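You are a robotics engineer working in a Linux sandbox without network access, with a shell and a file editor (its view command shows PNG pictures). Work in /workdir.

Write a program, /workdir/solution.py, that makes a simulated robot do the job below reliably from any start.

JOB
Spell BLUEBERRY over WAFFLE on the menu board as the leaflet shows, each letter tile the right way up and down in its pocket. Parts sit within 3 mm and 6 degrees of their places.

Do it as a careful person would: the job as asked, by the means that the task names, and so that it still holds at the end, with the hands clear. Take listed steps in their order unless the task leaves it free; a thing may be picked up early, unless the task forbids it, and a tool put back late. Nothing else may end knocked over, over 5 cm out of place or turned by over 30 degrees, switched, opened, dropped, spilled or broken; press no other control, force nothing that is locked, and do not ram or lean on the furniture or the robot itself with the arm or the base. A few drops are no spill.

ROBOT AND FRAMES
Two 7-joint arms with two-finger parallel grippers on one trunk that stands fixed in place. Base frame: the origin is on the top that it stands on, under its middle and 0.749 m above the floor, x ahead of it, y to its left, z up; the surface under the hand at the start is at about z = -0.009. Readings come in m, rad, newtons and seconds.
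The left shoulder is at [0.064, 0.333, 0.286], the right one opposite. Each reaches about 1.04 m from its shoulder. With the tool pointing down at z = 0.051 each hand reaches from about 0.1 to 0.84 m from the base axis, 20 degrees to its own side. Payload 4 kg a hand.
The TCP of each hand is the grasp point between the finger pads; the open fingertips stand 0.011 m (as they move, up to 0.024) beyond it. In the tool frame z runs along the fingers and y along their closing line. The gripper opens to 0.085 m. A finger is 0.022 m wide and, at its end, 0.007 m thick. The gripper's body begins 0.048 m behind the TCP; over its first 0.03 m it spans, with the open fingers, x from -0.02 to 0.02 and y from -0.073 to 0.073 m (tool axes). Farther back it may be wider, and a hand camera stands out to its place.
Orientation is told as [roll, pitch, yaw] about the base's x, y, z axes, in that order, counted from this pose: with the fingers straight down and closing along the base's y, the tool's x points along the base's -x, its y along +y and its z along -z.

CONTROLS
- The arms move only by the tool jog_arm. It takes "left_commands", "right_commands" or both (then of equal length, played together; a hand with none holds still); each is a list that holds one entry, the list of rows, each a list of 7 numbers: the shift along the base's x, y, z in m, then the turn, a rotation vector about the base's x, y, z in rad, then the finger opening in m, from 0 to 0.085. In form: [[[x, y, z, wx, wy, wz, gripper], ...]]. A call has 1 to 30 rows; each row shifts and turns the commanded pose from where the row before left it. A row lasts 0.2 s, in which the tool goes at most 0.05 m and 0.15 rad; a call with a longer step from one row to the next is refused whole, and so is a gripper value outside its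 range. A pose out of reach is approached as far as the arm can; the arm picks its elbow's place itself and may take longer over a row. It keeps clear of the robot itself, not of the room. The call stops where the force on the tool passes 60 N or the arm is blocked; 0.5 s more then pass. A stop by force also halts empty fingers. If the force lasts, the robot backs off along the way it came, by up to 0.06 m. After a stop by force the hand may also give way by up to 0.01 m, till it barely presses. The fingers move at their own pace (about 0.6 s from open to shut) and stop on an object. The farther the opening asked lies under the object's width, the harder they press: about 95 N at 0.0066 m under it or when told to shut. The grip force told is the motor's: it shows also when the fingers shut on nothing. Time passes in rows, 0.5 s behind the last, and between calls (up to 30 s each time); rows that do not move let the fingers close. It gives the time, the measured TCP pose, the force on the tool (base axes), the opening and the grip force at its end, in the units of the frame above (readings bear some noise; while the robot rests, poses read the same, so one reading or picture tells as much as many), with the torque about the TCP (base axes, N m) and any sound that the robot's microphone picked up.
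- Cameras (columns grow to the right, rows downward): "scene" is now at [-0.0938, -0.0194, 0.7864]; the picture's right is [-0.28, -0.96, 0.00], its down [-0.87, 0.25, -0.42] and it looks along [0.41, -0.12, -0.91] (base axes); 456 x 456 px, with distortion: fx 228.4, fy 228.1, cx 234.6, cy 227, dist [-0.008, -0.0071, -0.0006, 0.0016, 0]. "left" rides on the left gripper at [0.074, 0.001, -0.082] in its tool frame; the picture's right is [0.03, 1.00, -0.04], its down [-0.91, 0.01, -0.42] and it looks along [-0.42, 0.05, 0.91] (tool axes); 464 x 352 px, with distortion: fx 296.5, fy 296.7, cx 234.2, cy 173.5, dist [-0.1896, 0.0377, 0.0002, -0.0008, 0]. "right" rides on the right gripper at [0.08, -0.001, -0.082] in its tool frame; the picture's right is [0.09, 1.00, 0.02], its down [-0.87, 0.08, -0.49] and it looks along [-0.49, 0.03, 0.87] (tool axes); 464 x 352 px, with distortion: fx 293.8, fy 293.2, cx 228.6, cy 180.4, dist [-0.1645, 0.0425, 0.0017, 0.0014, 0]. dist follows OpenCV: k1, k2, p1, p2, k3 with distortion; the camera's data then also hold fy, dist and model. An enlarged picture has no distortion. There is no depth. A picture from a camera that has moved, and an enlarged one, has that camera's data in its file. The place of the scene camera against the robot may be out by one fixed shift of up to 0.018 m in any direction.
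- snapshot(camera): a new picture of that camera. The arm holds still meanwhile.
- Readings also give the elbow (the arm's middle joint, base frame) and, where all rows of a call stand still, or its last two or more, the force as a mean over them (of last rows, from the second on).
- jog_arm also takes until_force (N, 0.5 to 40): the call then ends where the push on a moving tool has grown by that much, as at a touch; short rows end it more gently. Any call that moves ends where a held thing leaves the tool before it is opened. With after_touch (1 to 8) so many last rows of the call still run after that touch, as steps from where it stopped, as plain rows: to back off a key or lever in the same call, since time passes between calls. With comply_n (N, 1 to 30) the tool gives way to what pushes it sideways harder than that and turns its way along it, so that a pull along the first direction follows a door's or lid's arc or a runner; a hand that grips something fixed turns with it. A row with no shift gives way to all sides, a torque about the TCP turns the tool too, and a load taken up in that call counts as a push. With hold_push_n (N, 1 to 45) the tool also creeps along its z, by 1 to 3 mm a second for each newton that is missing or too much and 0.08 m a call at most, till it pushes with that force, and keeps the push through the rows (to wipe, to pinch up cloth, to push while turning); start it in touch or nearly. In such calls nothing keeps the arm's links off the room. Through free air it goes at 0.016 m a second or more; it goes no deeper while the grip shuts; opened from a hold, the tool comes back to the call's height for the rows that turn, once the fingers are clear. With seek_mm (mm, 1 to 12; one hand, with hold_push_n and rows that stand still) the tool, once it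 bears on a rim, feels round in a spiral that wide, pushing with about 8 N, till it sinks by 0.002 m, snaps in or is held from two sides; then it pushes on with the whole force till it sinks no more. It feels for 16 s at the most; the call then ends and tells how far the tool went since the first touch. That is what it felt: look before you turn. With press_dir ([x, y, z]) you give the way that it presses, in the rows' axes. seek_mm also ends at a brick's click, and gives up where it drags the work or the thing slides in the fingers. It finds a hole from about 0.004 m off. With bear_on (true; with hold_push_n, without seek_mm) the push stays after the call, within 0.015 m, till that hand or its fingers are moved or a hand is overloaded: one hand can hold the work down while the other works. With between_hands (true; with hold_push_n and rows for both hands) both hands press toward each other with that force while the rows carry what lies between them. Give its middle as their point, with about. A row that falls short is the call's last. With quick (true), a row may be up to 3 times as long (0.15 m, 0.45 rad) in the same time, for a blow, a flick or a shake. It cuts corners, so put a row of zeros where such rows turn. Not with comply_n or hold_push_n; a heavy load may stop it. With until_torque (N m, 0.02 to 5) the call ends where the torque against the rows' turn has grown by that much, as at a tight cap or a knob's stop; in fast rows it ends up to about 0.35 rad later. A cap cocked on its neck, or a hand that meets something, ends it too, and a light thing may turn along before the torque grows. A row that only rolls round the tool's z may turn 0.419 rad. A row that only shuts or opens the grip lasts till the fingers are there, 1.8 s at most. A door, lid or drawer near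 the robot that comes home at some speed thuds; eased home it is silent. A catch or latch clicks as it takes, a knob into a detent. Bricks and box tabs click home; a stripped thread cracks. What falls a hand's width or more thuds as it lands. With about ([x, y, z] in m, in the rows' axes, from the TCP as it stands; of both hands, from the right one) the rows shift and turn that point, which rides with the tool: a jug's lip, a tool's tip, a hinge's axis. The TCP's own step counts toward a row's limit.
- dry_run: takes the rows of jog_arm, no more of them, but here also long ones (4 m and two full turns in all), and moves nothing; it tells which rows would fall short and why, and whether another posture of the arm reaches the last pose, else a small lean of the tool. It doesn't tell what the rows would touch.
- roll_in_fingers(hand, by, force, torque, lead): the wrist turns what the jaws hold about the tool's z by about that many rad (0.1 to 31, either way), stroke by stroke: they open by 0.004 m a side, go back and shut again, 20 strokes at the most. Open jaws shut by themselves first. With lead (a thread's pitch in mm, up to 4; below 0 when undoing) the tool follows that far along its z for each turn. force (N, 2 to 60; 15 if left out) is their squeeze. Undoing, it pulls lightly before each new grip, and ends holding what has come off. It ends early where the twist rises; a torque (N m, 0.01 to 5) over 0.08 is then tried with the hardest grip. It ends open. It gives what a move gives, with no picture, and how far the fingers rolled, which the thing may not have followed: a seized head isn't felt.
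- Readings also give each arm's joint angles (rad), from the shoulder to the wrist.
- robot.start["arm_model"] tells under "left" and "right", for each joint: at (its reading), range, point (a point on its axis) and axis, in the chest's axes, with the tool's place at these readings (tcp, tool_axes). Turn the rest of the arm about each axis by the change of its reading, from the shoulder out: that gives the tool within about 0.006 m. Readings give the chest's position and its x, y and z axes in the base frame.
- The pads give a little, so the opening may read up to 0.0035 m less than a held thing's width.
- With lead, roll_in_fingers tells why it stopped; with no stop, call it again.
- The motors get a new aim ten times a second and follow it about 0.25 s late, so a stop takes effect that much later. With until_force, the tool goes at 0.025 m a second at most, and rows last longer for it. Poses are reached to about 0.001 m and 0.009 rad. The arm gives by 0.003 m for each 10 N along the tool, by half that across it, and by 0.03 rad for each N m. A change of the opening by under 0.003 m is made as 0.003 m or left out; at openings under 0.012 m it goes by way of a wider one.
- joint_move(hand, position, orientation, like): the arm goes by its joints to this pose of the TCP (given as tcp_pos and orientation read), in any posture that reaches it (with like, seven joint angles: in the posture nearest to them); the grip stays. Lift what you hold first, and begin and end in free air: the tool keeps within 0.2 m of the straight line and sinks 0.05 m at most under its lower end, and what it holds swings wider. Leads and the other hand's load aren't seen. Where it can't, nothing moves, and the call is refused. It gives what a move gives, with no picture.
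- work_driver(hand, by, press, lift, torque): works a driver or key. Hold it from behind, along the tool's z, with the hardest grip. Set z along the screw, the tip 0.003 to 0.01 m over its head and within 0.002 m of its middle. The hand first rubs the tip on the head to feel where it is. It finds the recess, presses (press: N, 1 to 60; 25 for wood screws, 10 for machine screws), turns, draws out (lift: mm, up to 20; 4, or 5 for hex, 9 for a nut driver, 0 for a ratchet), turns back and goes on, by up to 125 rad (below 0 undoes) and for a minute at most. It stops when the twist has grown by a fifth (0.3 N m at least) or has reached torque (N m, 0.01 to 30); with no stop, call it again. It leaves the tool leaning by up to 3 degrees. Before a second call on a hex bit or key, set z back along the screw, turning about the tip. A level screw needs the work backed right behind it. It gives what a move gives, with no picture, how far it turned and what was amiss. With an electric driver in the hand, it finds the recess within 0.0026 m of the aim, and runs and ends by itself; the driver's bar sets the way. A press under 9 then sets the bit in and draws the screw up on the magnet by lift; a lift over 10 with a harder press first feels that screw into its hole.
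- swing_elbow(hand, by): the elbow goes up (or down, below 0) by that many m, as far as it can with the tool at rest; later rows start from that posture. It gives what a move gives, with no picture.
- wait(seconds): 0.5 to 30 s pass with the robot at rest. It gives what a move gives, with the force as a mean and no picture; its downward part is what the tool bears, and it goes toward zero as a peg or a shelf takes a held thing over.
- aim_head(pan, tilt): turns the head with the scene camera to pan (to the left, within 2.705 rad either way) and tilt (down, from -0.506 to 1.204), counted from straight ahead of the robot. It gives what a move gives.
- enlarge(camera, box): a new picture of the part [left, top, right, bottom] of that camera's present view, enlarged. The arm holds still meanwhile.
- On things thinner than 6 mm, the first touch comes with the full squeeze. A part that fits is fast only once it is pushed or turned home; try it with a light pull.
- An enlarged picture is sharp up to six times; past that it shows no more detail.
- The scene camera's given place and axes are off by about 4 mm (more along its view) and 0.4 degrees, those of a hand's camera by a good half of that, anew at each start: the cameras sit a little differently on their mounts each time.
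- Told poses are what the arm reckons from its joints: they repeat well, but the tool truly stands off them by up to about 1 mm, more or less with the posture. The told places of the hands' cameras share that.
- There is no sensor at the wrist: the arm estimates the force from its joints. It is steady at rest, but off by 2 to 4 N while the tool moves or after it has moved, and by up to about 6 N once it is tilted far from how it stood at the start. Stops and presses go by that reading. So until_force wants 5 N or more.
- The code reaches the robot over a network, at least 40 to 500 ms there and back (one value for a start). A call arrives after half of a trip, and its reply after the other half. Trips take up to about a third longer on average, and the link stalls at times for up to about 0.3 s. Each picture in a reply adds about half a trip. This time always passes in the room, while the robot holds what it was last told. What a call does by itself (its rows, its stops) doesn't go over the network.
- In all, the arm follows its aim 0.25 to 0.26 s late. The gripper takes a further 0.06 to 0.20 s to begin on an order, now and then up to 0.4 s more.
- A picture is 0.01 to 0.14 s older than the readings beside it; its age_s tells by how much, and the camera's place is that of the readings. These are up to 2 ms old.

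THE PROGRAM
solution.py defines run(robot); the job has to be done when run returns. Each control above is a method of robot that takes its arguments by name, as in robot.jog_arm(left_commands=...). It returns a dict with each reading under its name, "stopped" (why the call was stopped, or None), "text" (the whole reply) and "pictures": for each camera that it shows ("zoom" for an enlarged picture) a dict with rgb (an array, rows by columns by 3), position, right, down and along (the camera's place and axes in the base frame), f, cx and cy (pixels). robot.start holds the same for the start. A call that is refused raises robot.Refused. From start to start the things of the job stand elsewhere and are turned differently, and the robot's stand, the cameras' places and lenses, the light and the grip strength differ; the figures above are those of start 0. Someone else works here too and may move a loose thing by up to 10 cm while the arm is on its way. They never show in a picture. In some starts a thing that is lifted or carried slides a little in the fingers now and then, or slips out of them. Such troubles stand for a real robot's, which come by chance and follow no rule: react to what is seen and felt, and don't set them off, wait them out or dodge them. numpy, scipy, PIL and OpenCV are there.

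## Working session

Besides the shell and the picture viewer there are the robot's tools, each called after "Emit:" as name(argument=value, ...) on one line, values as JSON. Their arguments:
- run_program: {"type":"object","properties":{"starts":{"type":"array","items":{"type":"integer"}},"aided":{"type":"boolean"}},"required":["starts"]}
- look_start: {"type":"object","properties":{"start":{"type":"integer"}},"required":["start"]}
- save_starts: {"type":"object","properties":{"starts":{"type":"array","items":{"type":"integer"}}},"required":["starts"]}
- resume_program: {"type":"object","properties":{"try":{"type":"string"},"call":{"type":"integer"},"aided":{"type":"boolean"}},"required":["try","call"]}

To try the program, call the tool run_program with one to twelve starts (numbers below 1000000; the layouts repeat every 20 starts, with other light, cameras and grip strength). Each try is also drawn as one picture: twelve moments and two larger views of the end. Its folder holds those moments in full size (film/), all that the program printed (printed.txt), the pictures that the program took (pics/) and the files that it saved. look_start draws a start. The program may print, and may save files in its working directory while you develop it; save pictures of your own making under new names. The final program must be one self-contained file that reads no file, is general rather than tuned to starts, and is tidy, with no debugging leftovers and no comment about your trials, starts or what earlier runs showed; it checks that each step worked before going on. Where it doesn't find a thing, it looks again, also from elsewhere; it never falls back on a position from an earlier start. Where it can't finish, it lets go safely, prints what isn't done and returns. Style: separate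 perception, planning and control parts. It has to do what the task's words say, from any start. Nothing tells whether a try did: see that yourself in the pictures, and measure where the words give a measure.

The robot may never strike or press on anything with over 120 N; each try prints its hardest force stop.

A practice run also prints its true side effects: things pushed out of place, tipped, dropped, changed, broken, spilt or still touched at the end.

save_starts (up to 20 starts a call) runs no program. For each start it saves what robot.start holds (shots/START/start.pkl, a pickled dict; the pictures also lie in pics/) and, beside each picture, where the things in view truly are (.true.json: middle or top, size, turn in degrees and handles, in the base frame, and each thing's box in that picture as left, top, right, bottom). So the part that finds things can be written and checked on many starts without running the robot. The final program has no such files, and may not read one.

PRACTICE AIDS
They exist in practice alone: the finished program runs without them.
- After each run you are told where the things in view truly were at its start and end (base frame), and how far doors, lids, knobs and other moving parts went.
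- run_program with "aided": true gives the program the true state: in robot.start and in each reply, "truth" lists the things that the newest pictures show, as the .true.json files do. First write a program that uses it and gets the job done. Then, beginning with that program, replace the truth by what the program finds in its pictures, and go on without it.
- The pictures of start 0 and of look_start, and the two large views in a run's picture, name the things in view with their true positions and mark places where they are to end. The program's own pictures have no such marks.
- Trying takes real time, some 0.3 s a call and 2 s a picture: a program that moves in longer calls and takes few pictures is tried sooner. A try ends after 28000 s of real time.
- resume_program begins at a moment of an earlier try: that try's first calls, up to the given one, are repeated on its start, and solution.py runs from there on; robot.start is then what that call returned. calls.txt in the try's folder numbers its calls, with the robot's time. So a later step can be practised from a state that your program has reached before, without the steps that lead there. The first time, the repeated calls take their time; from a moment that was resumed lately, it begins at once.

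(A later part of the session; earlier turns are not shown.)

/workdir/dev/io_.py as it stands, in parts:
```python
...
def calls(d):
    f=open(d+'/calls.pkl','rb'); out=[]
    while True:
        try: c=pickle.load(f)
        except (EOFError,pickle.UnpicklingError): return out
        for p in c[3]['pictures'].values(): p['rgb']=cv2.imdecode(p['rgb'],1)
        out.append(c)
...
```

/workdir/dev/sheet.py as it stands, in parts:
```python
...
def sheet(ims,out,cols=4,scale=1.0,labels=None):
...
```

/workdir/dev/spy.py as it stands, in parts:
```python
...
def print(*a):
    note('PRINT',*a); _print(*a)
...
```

```bash
cd /workdir && cat src/30_view.py src/31_tiles.py
```

```text
# =============================================================================
# Perception: pictures and edges
# =============================================================================

class View:
    """A picture with its camera model. `fix` corrects the camera's told pose."""

    def __init__(self, camera, picture, fix, hand=()):
        self.camera = camera
        self.rgb = np.asarray(picture["rgb"], np.float32)
        self.grey = cv2.GaussianBlur(cv2.cvtColor(self.rgb, cv2.COLOR_RGB2GRAY), (0, 0), 0.6)
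        self.size = np.array(self.grey.shape[::-1])
        self.focal = np.array([picture["f"], picture.get("fy", picture["f"])], float)
        self.centre = np.array([picture["cx"], picture["cy"]], float)
        self.dist = np.array(picture.get("dist", np.zeros(5)), float)
        axes = np.column_stack([picture["right"], picture["down"], picture["along"]])
        self.told = frame(picture["position"], Rotation.from_matrix(axes).as_matrix())
        self.pose = self.told @ fix
        self.covered = np.zeros(self.grey.shape, np.uint8)
        self.covered = self.cover(hand)

    @property
    def eye(self):
        return self.pose[:3, 3]

    def project(self, points):
        local = apply(inverse(self.pose), points)
        xy = local[..., :2] / np.maximum(local[..., 2:], 0.005)
        x, y = xy[..., 0], xy[..., 1]
        k1, k2, p1, p2, k3 = self.dist
        r2 = np.minimum(x * x + y * y, 2.0)
        radial = 1 + r2 * (k1 + r2 * (k2 + r2 * k3))
        bent = np.stack([x * radial + 2 * p1 * x * y + p2 * (r2 + 2 * x * x),
                         y * radial + 2 * p2 * x * y + p1 * (r2 + 2 * y * y)], axis=-1)
        return bent * self.focal + self.centre

    def ideal(self, pixels):
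        """Pixels as points of the plane z = 1 before the camera."""
        (fx, fy), (cx, cy) = self.focal, self.centre
        matrix = np.array([[fx, 0, cx], [0, fy, cy], [0, 0, 1]])
        pixels = np.array(pixels, float).reshape(-1, 1, 2)
        return cv2.undistortPointsIter(pixels, matrix, self.dist, None, None, (1, 20, 0))[:, 0]

    def on_level(self, pixels, z):
        """Where the pixels' rays meet the level z."""
        rays = np.insert(self.ideal(pixels), 2, 1, axis=1) @ self.pose[:3, :3].T
        return self.eye + rays * ((z - self.eye[2]) / np.minimum(rays[:, 2:], -1e-3))

    def pixel_size(self, point):
        return max((point - self.eye) @ self.pose[:3, 2], 0.02) / self.focal[0]

    def cover(self, boxes):
        """Mask of what the hand and these boxes hide."""
        mask = self.covered.copy()
        for box in boxes:
            points = box.corners()
            if ((points - self.eye) @ self.pose[:3, 2]).min() > 0.005:
                pixels = np.clip(self.project(points), -5000, 5000).astype(np.int32)
                cv2.fillConvexPoly(mask, cv2.convexHull(pixels), 1)
        return mask

    def shows(self, points, border=2, covered=None):
        pixels = self.project(points)
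        inside = ((pixels > border) & (pixels < self.size - 1 - border)).all(axis=-1)
        inside &= (points - self.eye) @ self.pose[:3, 2] > 0.02
        at = np.clip(np.round(pixels), 0, self.size - 1).astype(int)
        covered = self.covered if covered is None else covered
        return inside & (covered[at[..., 1], at[..., 0]] == 0)


def sample(image, pixels):
    """Values of an image at a 2-d array of pixels."""
    return cv2.remap(image, pixels.astype(np.float32), None, cv2.INTER_LINEAR,
                     borderMode=cv2.BORDER_REPLICATE)


def grid(half_x, half_y, step):
    """Points (x, y, 0) in rows of y, symmetric about the origin."""
    xs, ys = (step * np.arange(-int(half / step), int(half / step) + 1) for half in (half_x, half_y))
    return np.stack([*np.meshgrid(xs, ys), np.zeros((len(ys), len(xs)))], axis=-1)


def standardised(values):
    return unit(values - values.mean(axis=-1, keepdims=True))


def along_line(start, end, step, trim=0.0):
    """Points on a line of the plane z = 0, and the direction to its left at each."""
    length = np.linalg.norm(end - start)
    way = (end - start) / length
    count = max(0, int((length - 2 * trim) / step + 1))
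    points = (start + end) / 2 + np.outer((np.arange(count) - (count - 1) / 2) * step, way)
    return np.c_[points, np.zeros(count)], np.tile([-way[1], way[0], 0], (count, 1))


def joined(parts):
    return tuple(np.concatenate(part) for part in zip(*parts))


def find_edges(image, pixels, across, reach):
    """For each pixel: how far along `across` the image falls most steeply, and how steeply."""
    steps = np.arange(-np.ceil(reach.max()) - 2, np.ceil(reach.max()) + 2.1, 0.5)
    profiles = sample(image, pixels[:, None] + steps[:, None] * across[:, None])
    fall = -2 * gaussian_filter1d(profiles, 1.2, axis=1, order=1, mode="nearest")
    favour = np.where(np.abs(steps) <= reach[:, None], 1 - 0.4 * (steps / reach[:, None]) ** 2, 0)
    best = np.clip((fall * favour).argmax(axis=1), 1, len(steps) - 2)
    before, peak, after = (fall[np.arange(len(best)), best + k] for k in (-1, 0, 1))
    between = 0.25 * (before - after) / np.minimum(before - 2 * peak + after, -1e-6)
    is_peak = (peak >= before) & (peak >= after)
    return steps[best] + np.clip(between, -0.5, 0.5), np.where(is_peak, peak, 0)


Fit = namedtuple("Fit", "pose points met")  # the edge points in view, and which of them were met


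def fit_edges(view, pose, scale, edges, reaches, freedom, covered=None):
    """Move a thing's pose until its edges lie on those of the picture.

    `edges` holds points of the thing and, in its face, the way to the dark side of each.
    `reaches` are the search widths of the passes. `freedom` is how far the pose may be off:
    three shifts and three turns in the thing's own axes.
    """
    stiffness = np.diag((0.25 / np.r_[freedom, 0.5]) ** 2)
    moved = np.zeros(7)  # the seventh unknown is how far blur widens the bright side, in pixels
    fit = Fit(pose, np.zeros((1, 3)), np.zeros(1, bool))
    for reach in reaches:
        shown = view.shows(apply(pose, edges[0] * scale), 3, covered)
        if shown.sum() < 12:
            break
        points, dark = edges[0][shown] * scale, edges[1][shown]
        pixels = view.project(apply(pose, points))
        motion = np.stack([view.project(apply(pose, points + d)) - pixels
                           for d in np.eye(3) * 1e-5], axis=2) / 1e-5
        along = np.einsum("nij,nj->ni", motion, np.cross(dark, UP))
        across = unit(along[:, ::-1] * [1, -1])
        across *= np.sign(np.einsum("ni,nij,nj->n", across, motion, dark))[:, None]
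        slope = np.einsum("ni,nij->nj", across, motion)
        pixels_per_m = np.einsum("nj,nj->n", slope, dark)
        offset, strength = find_edges(view.grey, pixels, across,
                                      np.clip(reach * pixels_per_m, 1.5, 30))
        clear = strength > max(1.2, 0.2 * np.median(strength))
        tolerance = np.maximum(0.7, 0.3 * reach * pixels_per_m)
        jacobian = np.c_[slope, np.cross(points, slope), np.ones(len(points))]
        moved[6], step = 0, np.zeros(7)
        for _ in range(6):
            weighted = jacobian.T * clear / (1 + ((offset - jacobian @ step) / tolerance) ** 2) ** 2
            step = np.linalg.solve(weighted @ jacobian + stiffness,
                                   weighted @ offset - stiffness @ moved)
        moved += step
        pose = pose @ frame(step[:3], turn(step[3:6]))
        fit = Fit(pose, points / scale, clear & (np.abs(offset - jacobian @ step) < tolerance))
    return fit


# =============================================================================
# Perception: tiles
# =============================================================================

Reading = namedtuple("Reading", "letter pose match")

INK_GRID = grid(30 * MM, 30 * MM, 0.25 * MM)
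FACE_GRID = grid(14 * MM, 18 * MM, 1 * MM)
SHAPE_GRID = grid(2.4, 2.4, 0.2)[..., :2]  # in standard deviations of the ink
LYING = (0.01, 0.01, 1e-6, 1e-6, 1e-6, 0.3)
LEVEL = (0.01, 0.01, 0.02, 0.005, 0.005, 0.3)
FREE = (0.01, 0.01, 0.02, 0.3, 0.3, 0.3)


@lru_cache(None)
def glyph_edges(letter):
    return joined(along_line(a, b, 0.7 * MM, min(1.0 * MM, 0.3 * np.linalg.norm(b - a)))
                  for line in outlines(GLYPHS[letter]) for a, b in zip(line, np.roll(line, -1, 0)))


@lru_cache(None)
def glyph_ink(letter):
    ink = np.zeros(INK_GRID.shape[:2], np.uint8)
    lines = [np.round(ink_pixels(line) * 16).astype(np.int32) for line in outlines(GLYPHS[letter])]
    cv2.fillPoly(ink, lines, 1, shift=4)
    return cv2.GaussianBlur(ink.astype(np.float32), (0, 0), 3)


def ink_pixels(points):
    return (points[..., :2] - INK_GRID[0, 0, :2]) / (0.25 * MM)


def spread(points):
    """The mean of 2-d points, and the matrix that gives a round cloud their spread."""
    values, vectors = np.linalg.eigh(np.cov(points.T))
    return points.mean(axis=0), vectors * np.sqrt(np.maximum(values, 1e-12)) @ vectors.T


@lru_cache(None)
def glyph_shapes():
    """Every letter at every turn, stretched to a round spread so that slant drops out."""
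    shapes, entries = [], []
    for letter in GLYPHS:
        mean, stretch = spread(INK_GRID[glyph_ink(letter) > 0.5][:, :2])
        for angle in np.radians(np.arange(0, 360, 4)):
            to_face = stretch @ turn(UP * angle)[:2, :2]
            shapes.append(-sample(glyph_ink(letter), ink_pixels(mean + SHAPE_GRID @ to_face.T)))
            entries.append((letter, mean, to_face))
    return standardised(np.reshape(shapes, (len(shapes), -1))), entries


def dark_spots(view, top):
    """Dark patches of about a letter's size with a bright edge all round: (mask, points)."""
    spots = []
    for level in np.geomspace(30, 215, 16):
        count, labels, stats, _ = cv2.connectedComponentsWithStats(
            (view.grey < level).astype(np.uint8), connectivity=4)
        for k in np.nonzero(stats[1:count, 4] > 25)[0] + 1:
            x, y, w, h, area = stats[k]
            if min(x, y) < 2 or x + w > view.size[0] - 2 or y + h > view.size[1] - 2:
                continue
            rows, columns = np.nonzero(labels[y:y + h, x:x + w] == k)
            pixels = np.c_[columns + x, rows + y][::1 + area // 400]
            points = view.on_level(pixels, top)[:, :2]
            narrow, wide = np.sqrt(np.abs(np.linalg.eigvalsh(np.cov(points.T))))
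            if not (2 * MM < narrow and 5.5 * MM < wide < 16 * MM):
                continue
            mask = (labels == k).astype(np.uint8)
            width = 2 * int(1.5 + 0.05 * max(w, h)) + 1
            around = cv2.dilate(mask, np.ones((width, width), np.uint8)) > mask
            ink, white = np.percentile(view.grey[mask > 0], 20), np.median(view.grey[around])
            if white > 1.25 * ink + 8:
                spots.append((abs((level - ink) / (white - ink) - 0.6), mask, points))
    kept = []
    for _, mask, points in sorted(spots, key=lambda spot: spot[0]):
        if not any(np.linalg.norm(points.mean(0) - other.mean(0)) < 1.5 * MM for _, other in kept):
            kept.append((mask, points))
    return kept


def face_match(view, letter, pose, scale):
    """How well the picture shows this letter's face at this pose, up to 1."""
    seen = sample(view.grey, view.project(apply(pose, FACE_GRID * scale)))
    drawn = -sample(glyph_ink(letter), ink_pixels(FACE_GRID))
    return float(standardised(seen.ravel()) @ standardised(drawn.ravel()))


def fit_tile(view, letter, pose, scale, freedom):
    reaches = np.array([2.2, 1.5, 0.8, 0.5]) * MM
    pose = fit_edges(view, pose, scale, glyph_edges(letter), reaches, freedom).pose
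    return Reading(letter, pose, face_match(view, letter, pose, scale))


def letter_guesses(view, mask, points, top):
    """The likeliest letters for a dark patch: (letter, four face points, where they lie)."""
    mean, stretch = spread(points)
    level = np.insert(mean + SHAPE_GRID @ stretch, 2, top, axis=-1)
    soft = cv2.GaussianBlur(mask.astype(np.float32), (0, 0), 0.04 * np.sqrt(mask.sum()) + 0.3)
    shapes, entries = glyph_shapes()
    scores = shapes @ standardised(-sample(soft, view.project(level)).ravel())
    by_letter = scores.reshape(len(GLYPHS), -1)
    peaks = ((by_letter >= np.roll(by_letter, 1, 1)) & (by_letter > np.roll(by_letter, -1, 1))).ravel()
    square = np.array([[-1, -1], [1, -1], [1, 1], [-1, 1]]) * 1.2
    for k in np.argsort(-scores * peaks)[:3]:
        if scores[k] > max(0.62, scores.max() - 0.12):
            letter, middle, to_face = entries[k]
            yield letter, middle + square @ to_face.T, mean + square @ stretch


def first_poses(view, face, seen, top):
    """Poses that bring face points onto the points `seen` of the level `top`: flat, then slanted."""
    a, b = face - face.mean(axis=0), seen - seen.mean(axis=0)
    axes = turn(UP * np.arctan2((a[:, 0] * b[:, 1] - a[:, 1] * b[:, 0]).sum(), (a * b).sum()))
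    poses = [frame(np.r_[seen.mean(axis=0) - axes[:2, :2] @ face.mean(axis=0), top], axes)]
    local = apply(inverse(view.pose), np.insert(seen, 2, top, axis=1))
    _, rotvecs, shifts, _ = cv2.solvePnPGeneric(
        np.insert(face, 2, 0, axis=1), np.ascontiguousarray(local[:, :2] / local[:, 2:]),
        np.eye(3), None, flags=cv2.SOLVEPNP_IPPE)
    return poses + [view.pose @ frame(shift.ravel(), turn(rotvec.ravel()))
                    for rotvec, shift in zip(rotvecs, shifts)
                    if np.isfinite(rotvec).all() and np.isfinite(shift).all()]


def read_tiles(view, top, scale):
    """All tiles whose letter the picture shows. `top` is about the height of their faces."""
    found = []
    for mask, points in dark_spots(view, top):
        readings = []
        for letter, face, seen in letter_guesses(view, mask, points, top):
            level, *slanted = first_poses(view, face * scale, seen, top)
            reading = fit_tile(view, letter, level, scale, LEVEL)
            if view.pixel_size(level[:3, 3]) < 1.3 * MM:
                for pose in [reading.pose] + [pose for pose in slanted if tilt_of(pose) < 1.1]:
                    other = fit_tile(view, letter, pose, scale, FREE)
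                    if other.match > max(reading.match + 0.008, 0.88):
                        reading = other
            readings.append(reading)
        found += [reading for reading in readings if reading.match > 0.82]
    kept = []
    for reading in sorted(found, key=lambda reading: -reading.match):
        ray = unit(reading.pose[:3, 3] - view.eye)
        if all(np.linalg.norm(np.cross(other.pose[:3, 3] - view.eye, ray)) > 12 * MM
               for other in kept):
            kept.append(reading)
    return kept
```

```bash
cd /workdir && cat dev/spy.py dev/io_.py dev/sheet.py dev/k1.py dev/t1.py dev/collect.py
```

```text
# ---- development wrapper (not part of the final program)
import pickle as _pk, time as _tm, sys as _sys, traceback as _tb
class _Spy:
    def __init__(s,robot):
        s._r=robot; s.start=robot.start; s.Refused=robot.Refused; s._log=open('log.txt','w'); s._f=open('calls.pkl','wb'); s._n=0
        s._dump('start',{},robot.start)
    def _dump(s,name,k,r):
        r=dict(r); r['pictures']={c:{**p,'rgb':cv2.imencode('.png',p['rgb'])[1]} for c,p in r.get('pictures',{}).items()}
        _pk.dump((s._n,name,k,r),s._f); s._f.flush()
    def write(s,t): s._log.write(t); s._log.flush()
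    def flush(s): pass
    def __getattr__(s,name):
        def call(**k):
            s._n+=1
            try: r=getattr(s._r,name)(**k)
            except Exception as e:
                s.write('  #%d %s REFUSED %s\n'%(s._n,name,e)); raise
            s._dump(name,k,r)
            ex=[l[:170] for l in r['text'].split('\n') if not l.startswith(('time:','left_','right_','chest','head','truth','taken','every row')) and 'joints allow' not in l and 'times; it has' not in l]
            hs=[h for h in('left','right') if h+'_commands' in k or k.get('hand')==h]
            o=' '.join('%s n%d %s %s q%s F%s w%s/%s'%(h[0],len(k.get(h+'_commands',[[]])[0]),r[h+'_tcp_pos'],r[h+'_orientation'],np.round(r[h+'_joint angles'],1).tolist(),r[h+'_ft_force'],r[h+'_grip_width'],r[h+'_finger_force']) for h in hs if h+'_tcp_pos' in r).replace(', ',',')
            s.write('  #%d %s t%s %s %s %s\n'%(s._n,name,r.get('time',''),{a:b for a,b in k.items() if 'commands' not in a} or '',o,ex or ''))
            return r
        return call
_run=run
def note(*a):
    _SPY.write('. '+' '.join(str(np.round(x,4).tolist()) if isinstance(x,(np.ndarray,float)) else str(x) for x in a)+'\n')
_print=print
def print(*a):
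    note('PRINT',*a); _print(*a)
def run(robot):
    global _SPY
    _SPY=_Spy(robot); t=_tm.process_time()
    try: _run(_SPY)
    except Exception:
        _SPY.write(_tb.format_exc()); raise
    note('cpu',_tm.process_time()-t)
import pickle,cv2,numpy as np,glob,types
np.set_printoptions(suppress=True,linewidth=200,precision=4)
def calls(d):
    f=open(d+'/calls.pkl','rb'); out=[]
    while True:
        try: c=pickle.load(f)
        except (EOFError,pickle.UnpicklingError): return out
        for p in c[3]['pictures'].values(): p['rgb']=cv2.imdecode(p['rgb'],1)
        out.append(c)
def lib():
    m=types.ModuleType('sol')
    for f in sorted(glob.glob('/workdir/src/*.py')): exec(compile(open(f).read(),f,'exec'),m.__dict__)
    m.note=lambda *a:None
    return m
import sys,glob,numpy as np
from PIL import Image, ImageDraw
def sheet(ims,out,cols=4,scale=1.0,labels=None):
    ims=[Image.fromarray(i) if isinstance(i,np.ndarray) else i for i in ims]
    w=max(i.width for i in ims); h=max(i.height for i in ims)
    rows=(len(ims)+cols-1)//cols
    W=Image.new('RGB',(w*min(cols,len(ims)),h*rows))
    for j,i in enumerate(ims): W.paste(i,(w*(j%cols),h*(j//cols)))
    if scale!=1: W=W.resize((int(W.width*scale),int(W.height*scale)),Image.LANCZOS)
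    if labels:
        d=ImageDraw.Draw(W)
        for j,l in enumerate(labels): d.text((w*(j%cols)*scale+3,h*(j//cols)*scale+2),str(l),fill=(0,255,0))
    W.save(out)
if __name__=='__main__':
    fs=sys.argv[3:]
    sheet([Image.open(f).convert('RGB') for f in fs],'/workdir/my/a.png',int(sys.argv[1]),float(sys.argv[2]),[f.split('/')[-1] for f in fs])
from io_ import *
S=lib(); globals().update({k:v for k,v in S.__dict__.items() if not k.startswith('__')})
def mk(m,chest):
    at=np.array(m['at']); P=np.array(m['point'])+chest; A=unit(np.array(m['axis'])); T0=frame(np.array(m['tcp'])+chest,np.array(m['tool_axes']).T)
    def fk(q):
        T=np.eye(4); ps=[];ax=[]; Rs=turn(A*(q-at)[:,None])
        for i in range(7):
            ps.append(apply(T,P[i])); ax.append(T[:3,:3]@A[i]); T=T@frame(P[i]-Rs[i]@P[i],Rs[i])
        T=T@T0; ps=np.array(ps); ax=np.array(ax)
        return T,np.r_[np.cross(ax,T[:3,3]-ps).T,ax.T],ps
    return fk
import sys
for d in sys.argv[1:]:
    C=calls(d); st=C[0][3]; prev=st
    for n,name,k,r in C[1:]:
        if name!='jog_arm': continue
        h='left' if 'left_commands' in k else 'right'; fk=mk(st['arm_model'][h],np.array(st['chest position']))
        q=np.array(prev[h+'_joint angles']); T=fk(q)[0]
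        for row in k[h+'_commands'][0]:
          for sub in range(2):
            T=frame(T[:3,3]+np.array(row[:3])/2,turn(np.array(row[3:6])/2)@T[:3,:3])
            for it in range(3):
                Tq,J,_=fk(q); e=np.concatenate(step_between(Tq,T)); q=q+J.T@np.linalg.solve(J@J.T+1e-5*np.eye(6),e)
        qt=np.array(r[h+'_joint angles']); print(n,h[0],len(k[h+'_commands'][0]),qt.round(2),(q-qt).round(2)); prev=r
from io_ import *
import sys,time
from sheet import sheet
S=lib(); globals().update({k:v for k,v in S.__dict__.items() if not k.startswith('__')})
bad=[]
for d in sys.argv[1:]:
    C=calls(d); T={}
    for c in C:
        for t in c[3].get('truth',[]):
            if 'centre' in t: T[(t['name'],tuple(t['centre']))]=t
    b=[t for t in T.values() if t['name']=='menu board'][0]; s=b['size'][0]/.38; top=b['foot_top_z'][0]+.018*s
    tiles=[t for t in T.values() if 'tile' in t['name']]; print(d,len(tiles))
    for n,name,k,r in C[1:]:
        for p in r['pictures'].values():
            v=View(k['camera'],p,np.eye(4)); t0=time.time(); R=read_tiles(v,top,s); dt=time.time()-t0
            used=set(); out=[]; E=[]
            for x in R:
                ds=[np.linalg.norm(x.pose[:2,3]-t['centre'][:2]) for t in tiles]; j=int(np.argmin(ds)); t=tiles[j]
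                dy=np.degrees(wrap(yaw_of(x.pose)-np.radians(t['yaw'])))
                if ds[j]<.04 and t['name'][7].upper()==x.letter and abs(dy)<5: used.add(j); E.append([*(x.pose[:3,3]-[*t['centre'][:2],top])*1e3,dy,x.match,np.degrees(tilt_of(x.pose))])
                else: out.append('FALSE %s %.2f z%.3f d%.2f t%d'%(x.letter,x.match,x.pose[2,3],ds[j],np.degrees(tilt_of(x.pose))))
            for j,t in enumerate(tiles):
                P=np.array([*t['centre'][:2],top])
                if j not in used and v.shows(P+corners([.02,.02,0])).all() and v.pixel_size(P)<.0025:
                    u=v.project(P).astype(int); w=int(.04/v.pixel_size(P)); im=cv2.getRectSubPix(p['rgb'],(2*w,2*w),(float(u[0]),float(u[1]))); bad.append((cv2.resize(im,(80,80)),'%d %s'%(n,t['name'][7])))
            E=np.array(E).reshape(-1,6)
            if d==sys.argv[1] or out or (len(E) and E[:,5].max()>2): print(n,k['camera'][0],'%.1fs'%dt,len(E),*( [E.mean(0)[:4].round(1),E.std(0)[:4].round(1),E[:,4].min().round(2),E[:,5].max().round(1)] if len(E) else []),out[:4])
sheet([b[0] for b in bad],'/workdir/my/a.png',20,1,[b[1] for b in bad])
def tool_pose(r,h): return frame(r[h+'_tcp_pos'],Rotation.from_euler('xyz',r[h+'_orientation']).as_matrix()@TOOL_DOWN)
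def proj(pic,P):
    P=np.atleast_2d(P)-pic['position']; z=P@pic['along']; x=P@pic['right']/z; y=P@pic['down']/z
    return np.c_[pic['f']*x+pic['cx'],pic['f']*y+pic['cy']]
def run(robot):
    S={'r':robot.start}
    def go(h,rad,head,z,roll,tilt=0):
        r=S['r']; T=tool_pose(r,h); b=np.array([.06,.33 if h=='left' else -.33,0]); d=T[:3,3]-b; h0=np.arctan2(d[1],d[0])
        q7=r[h+'_joint angles'][6]*(-1 if h=='left' else 1); y0=r[h+'_orientation'][2]; r0=q7+wrap(y0-h0-np.pi-q7); t0=r[h+'_orientation'][1]
        A=np.array([np.hypot(*d[:2]),h0,d[2],r0,t0]); Bq=np.array([rad or A[0],h0 if head is None else head,z,r0 if roll is None else roll,tilt])
        for n in range(1,200):
            P=[frame(b+bearing(v[1])*v[0]+UP*v[2],turn(UP*(v[1]+np.pi+v[3]))@turn([0,v[4],0])@TOOL_DOWN) for v in np.linspace(A,Bq,n+1)]; P[0]=T
            rows=np.array([np.r_[np.concatenate(step_between(a,c)),.085] for a,c in zip(P,P[1:])])
            if np.linalg.norm(rows[:,:3],axis=1).max()<.045 and np.linalg.norm(rows[:,3:6],axis=1).max()<.145: break
        rows=rows.tolist()+[[0]*6+[.085]]
        for i in range(0,len(rows),30): S['r']=robot.jog_arm(**{h+'_commands':[rows[i:i+30]]})
    def zoom(P):
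        uv=proj(pic,P); c=(uv.min(0)+uv.max(0))/2; hh=min((uv.max(0)-uv.min(0)).max()/2,227); c=np.clip(c,hh,455-hh)
        return robot.enlarge(camera='scene',box=[int(v) for v in(*(c-hh),*(c+hh))])
    for h in SIDES: go(h,None,None,.36,None)
    for h,sg in zip(SIDES,(1,-1)): go(h,.33,sg*np.pi/2,.38,0)
    pic=robot.snapshot(camera='scene')['pictures']['scene']
    t=[t for t in robot.start['truth'] if t['name']=='menu board'][0]; c=np.array(t['centre'])
    zoom(c+corners([.13,.23,0]))
    zoom(np.r_[c+[.14,0,0]+corners([.03,.33,0]),c+[.33,0,.28]+corners([0,.33,0])])
    zoom(c+[.27,0,.15]+corners([.03,.1,0]))
    for dx in(-.18,.16):
        for dy in(-.38,.38): zoom(c+[dx,dy,0]+corners([.2,.22,0]))
    for h,sg in zip(SIDES,(1,-1)):
        b=np.array([.06,.33*sg,0]); d=c+[0,sg*.33,0]-b; head=np.arctan2(d[1],d[0]); rad=np.clip(np.hypot(*d[:2]),.33,.5)
        go(h,rad+.1,head,.34,0); robot.snapshot(camera=h)
        go(h,.3,head,.34,0,.2); robot.snapshot(camera=h)
        for roll,z,tilt in((-2.4,.2,0),(-.8,.2,0),(.8,.2,0),(2.4,.2,0),(2.4,.1,.35),(.8,.1,.35),(-.8,.1,.35),(-2.4,.1,.35),(-1.57,.08,0),(1.57,.08,0)):
            go(h,rad,head,z,roll,tilt); robot.snapshot(camera=h)
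        go(h,None,None,.36,None); go(h,.33,sg*np.pi/2,.38,0)
```

```bash
cd /workdir/dev && cat > /tmp/v.py <<'E'
import sys; sys.path.insert(0,'/workdir/dev')
from io_ import *
from sheet import sheet
C=calls('/workdir/runs/008_start15')
ims=[];L=[]
for n,name,k,r in C:
    for c,p in r['pictures'].items():
        ims.append(p['rgb']);L.append('%d %s'%(n,c))
print(L)
sel=[3,4,5,6,11,12,13,17]
sheet([ims[i] for i in sel],'/workdir/my/a.png',4,0.9,[L[i] for i in sel])
print(C[0][3]['arm_model'])
for t in C[6][3]['truth'][:40]: print(t)
E
python3 /tmp/v.py | cut -c1-1800
```

```text
['0 scene', '0 right', '0 left', '6 scene', '7 zoom', '8 zoom', '9 zoom', '10 zoom', '11 zoom', '12 zoom', '13 zoom', '15 left', '17 left', '19 left', '21 left', '23 left', '25 left', '27 left', '29 left', '31 left', '33 left', '35 left', '37 left', '41 right', '43 right', '45 right', '47 right', '49 right', '51 right', '53 right', '55 right', '57 right', '59 right', '61 right', '63 right']
{'left': {'at': [-0.28903, 0.30316, 0.43825, 1.46747, -0.12968, 1.39871, -2.40855], 'range': [[-3.05433, 3.05433], [-2.19911, 2.19911], [-3.05433, 3.05433], [0.03491, 2.53073], [-3.05433, 3.05433], [-2.04204, 2.04204], [-3.05433, 3.05433]], 'point': [[0.06, 0.33, -0.1283], [0.0585, 0.3352, 0.0], [0.1169, 0.3592, 0.2008], [0.1812, 0.3723, 0.4008], [0.3381, 0.5047, 0.3644], [0.4159, 0.5743, 0.3464], [0.4162, 0.5742, 0.1789]], 'axis': [[0.0, 0.0, -1.0], [-0.285, 0.9585, 0.0], [0.2862, 0.0851, 0.9544], [-0.6462, 0.7525, 0.1267], [0.7332, 0.6583, -0.1706], [-0.6682, 0.744, -0.0007], [0.001, 0.0, -1.0]], 'slides': [False, False, False, False, False, False, False], 'tcp': [0.4163, 0.5741, 0.0369], 'tool_axes': [[-1.0, 0.0013, -0.001], [0.0013, 1.0, 0.0], [0.001, 0.0, -1.0]]}, 'right': {'at': [0.90862, 0.4653, 0.01449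, 1.21248, -0.00489, 1.46381, 2.24572], 'range': [[-3.05433, 3.05433], [-2.19911, 2.19911], [-3.05433, 3.05433], [0.03491, 2.53073], [-3.05433, 3.05433], [-2.04204, 2.04204], [-3.05433, 3.05433]], 'point': [[0.06, -0.33, -0.1283], [0.0642, -0.3333, 0.0], [0.1273, -0.2628, 0.1881], [0.1804, -0.1844, 0.376], [0.305, -0.0187, 0.3538], [0.3708, 0.0636, 0.3425], [0.3709, 0.0635, 0.175]], 'axis': [[0.0, 0.0, 1.0], [-0.7886, 0.6149, 0.0], [-0.2759, -0.3538, -0.8937], [-0.7806, 0.625, -0.0065], [-0.622, -0.7757, 0.1066], [-0.7803, 0.6255, -0.0017], [-0.0014, 0.001, 1.0]], 'slides': [False, False, False, False, False, False, False], 'tcp': [0.3711, 0.0634, 0.033], 'tool_axes': [[-1.0, 0.0007, -0.0014], [0.0007, 1.0, -0.001], [0.0014, -0.001, -1.0]]}}
{'name': 'menu board', 'centre': [0.293, 0.231, 0.006], 'size': [0.41, 0.226, 0.024], 'yaw': -87.0, 'tilt': 0, 'foot_top_z': [-0.005, 0.018]}
{'name': 'letter b tile', 'centre': [0.243, 0.521, 0.004], 'size': [0.035, 0.043, 0.019], 'yaw': -9.0, 'tilt': 0, 'foot_top_z': [-0.005, 0.014]}
{'name': 'letter l tile', 'centre': [0.16, -0.154, 0.004], 'size': [0.035, 0.043, 0.019], 'yaw': 156.0, 'tilt': 0, 'foot_top_z': [-0.005, 0.014]}
{'name': 'letter e tile', 'centre': [0.011, 0.439, 0.004], 'size': [0.035, 0.043, 0.019], 'yaw': -166.0, 'tilt': 0, 'foot_top_z': [-0.005, 0.014]}
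{'name': 'letter b tile', 'centre': [0.38, -0.193, 0.004], 'size': [0.035, 0.043, 0.019], 'yaw': 76.0, 'tilt': 0, 'foot_top_z': [-0.005, 0.014]}
{'name': 'letter e tile', 'centre': [0.23, 0.599, 0.004], 'size': [0.035, 0.043, 0.019], 'yaw': 127.0, 'tilt': 0, 'foot_top_z': [-0.005, 0.014]}
{'name': 'letter r tile', 'centre': [0.393, -0.107, 0.004], 'size': [0.035, 0.043, 0.019], 'yaw': 19.0, 'tilt': 0, 'foot_top_z': [-0.005, 0.014]}
{'name': 'letter y tile', 'centre': [0.303, -0.162, 0.004], 'size': [0.035, 0.043, 0.019], 'yaw': 171.0, 'tilt': 0, 'foot_top_z': [-0.005, 0.014]}
{'name': 'letter w tile', 'centre': [0.339, 0.567, 0.004], 'size': [0.035, 0.043, 0.019], 'yaw': -173.0, 'tilt': 0, 'foot_top_z': [-0.005, 0.014]}
{'name': 'letter a tile', 'centre': [0.337, 0.487, 0.004], 'size': [0.035, 0.043, 0.019], 'yaw': 122.0, 'tilt': 0, 'foot_top_z': [-0.005, 0.014]}
{'name': 'letter f tile', 'centre': [0.195, -0.027, 0.004], 'size': [0.035, 0.043, 0.019], 'yaw': 60.0, 'tilt': 0, 'foot_top_z': [-0.005, 0.014]}
{'name': 'letter l tile', 'centre': [0.519, -0.002, 0.004], 'size': [0.035, 0.043, 0.019], 'yaw': 25.0, 'tilt': 0, 'foot_top_z': [-0.005, 0.014]}
{'name': 'letter e tile', 'centre': [0.432, -0.037, 0.004], 'size': [0.035, 0.043, 0.019], 'yaw': -160.0, 'tilt': 0, 'foot_top_z': [-0.005, 0.014]}
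{'name': 'splash plate', 'centre': [0.252, -0.653, 0.009], 'size': [0.343, 0.055, 0.006], 'yaw': -86.0, 'tilt': 0, 'foot_top_z': [0.006, 0.012]}
{'name': 'plate rest', 'centre': [0.252, -0.653, 0.0], 'size': [0.313, 0.073, 0.012], 'yaw': -86.0, 'tilt': 0, 'foot_top_z': [-0.005, 0.006]}
{'name': 'letter t tile', 'centre': [0.298, 0.683, 0.004], 'size': [0.035, 0.043, 0.019], 'yaw': -118.0, 'tilt': 0, 'foot_top_z': [-0.005, 0.014]}
```

View /workdir/my/a.png

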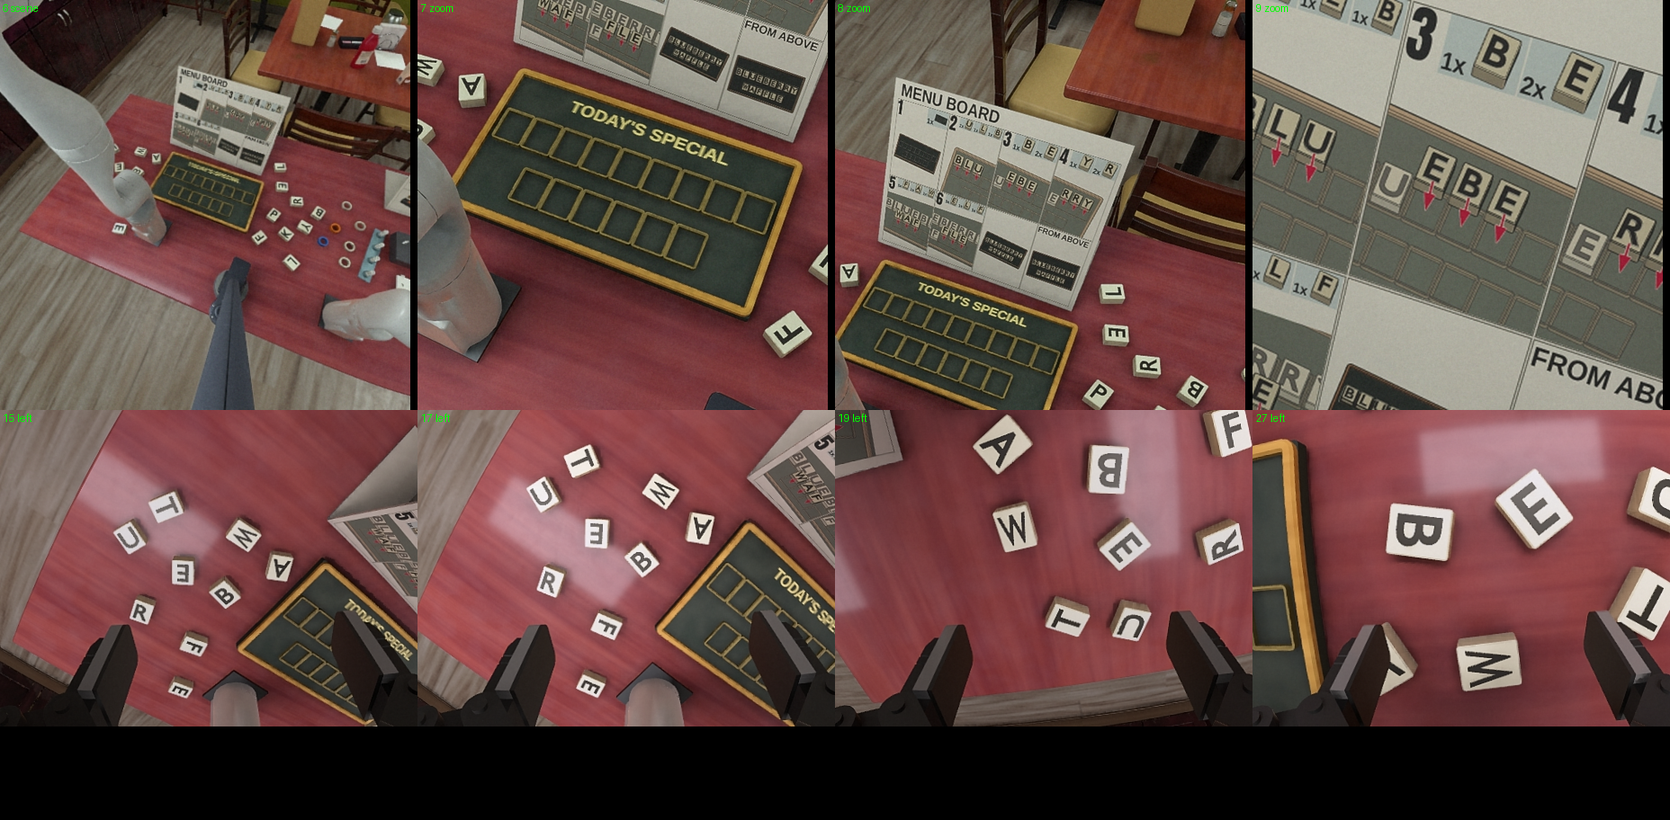

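```bash
cd /workdir/dev && cat > /tmp/v.py <<'E'
import sys; sys.path.insert(0,'/workdir/dev')
from io_ import *
from sheet import sheet
P=pickle.load(open('/workdir/runs/007_start3/pics.pkl','rb'))
print(len(P),[ (i,p[0],np.round(p[2].get(p[0]+'_tcp_pos',[0]),3).tolist()) for i,p in enumerate(P)])
sheet([p[1]['rgb'] for p in P[:12]],'/workdir/my/a.png',4,0.8,list(range(12)))
from PIL import Image
sheet([pickle.load(open('/workdir/shots/%d/start.pkl'%i,'rb'))['pictures']['scene']['rgb'] for i in range(20)],'/workdir/my/b.png',5,0.72,list(range(20)))
E
python3 /tmp/v.py | cut -c1-1800
```

```text
24 [(0, 'right', [0.424, -0.388, 0.07]), (1, 'right', [0.423, -0.387, 0.022]), (2, 'right', [0.424, -0.387, 0.022]), (3, 'right', [0.424, -0.387, 0.07]), (4, 'right', [0.337, 0.103, 0.06]), (5, 'right', [0.337, 0.105, 0.058]), (6, 'right', [0.337, 0.106, 0.042]), (7, 'right', [0.337, 0.105, 0.059]), (8, 'right', [0.33, -0.394, 0.069]), (9, 'right', [0.329, -0.394, 0.021]), (10, 'right', [0.33, -0.394, 0.022]), (11, 'right', [0.33, -0.394, 0.07]), (12, 'right', [0.339, 0.079, 0.06]), (13, 'right', [0.339, 0.078, 0.046]), (14, 'right', [0.339, 0.079, 0.036]), (15, 'right', [0.339, 0.078, 0.077]), (16, 'right', [0.4, -0.269, 0.069]), (17, 'right', [0.4, -0.268, 0.022]), (18, 'right', [0.4, -0.268, 0.023]), (19, 'right', [0.4, -0.267, 0.07]), (20, 'right', [0.341, 0.041, 0.061]), (21, 'right', [0.341, 0.042, 0.046]), (22, 'right', [0.341, 0.042, 0.037]), (23, 'right', [0.341, 0.042, 0.076])]
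```

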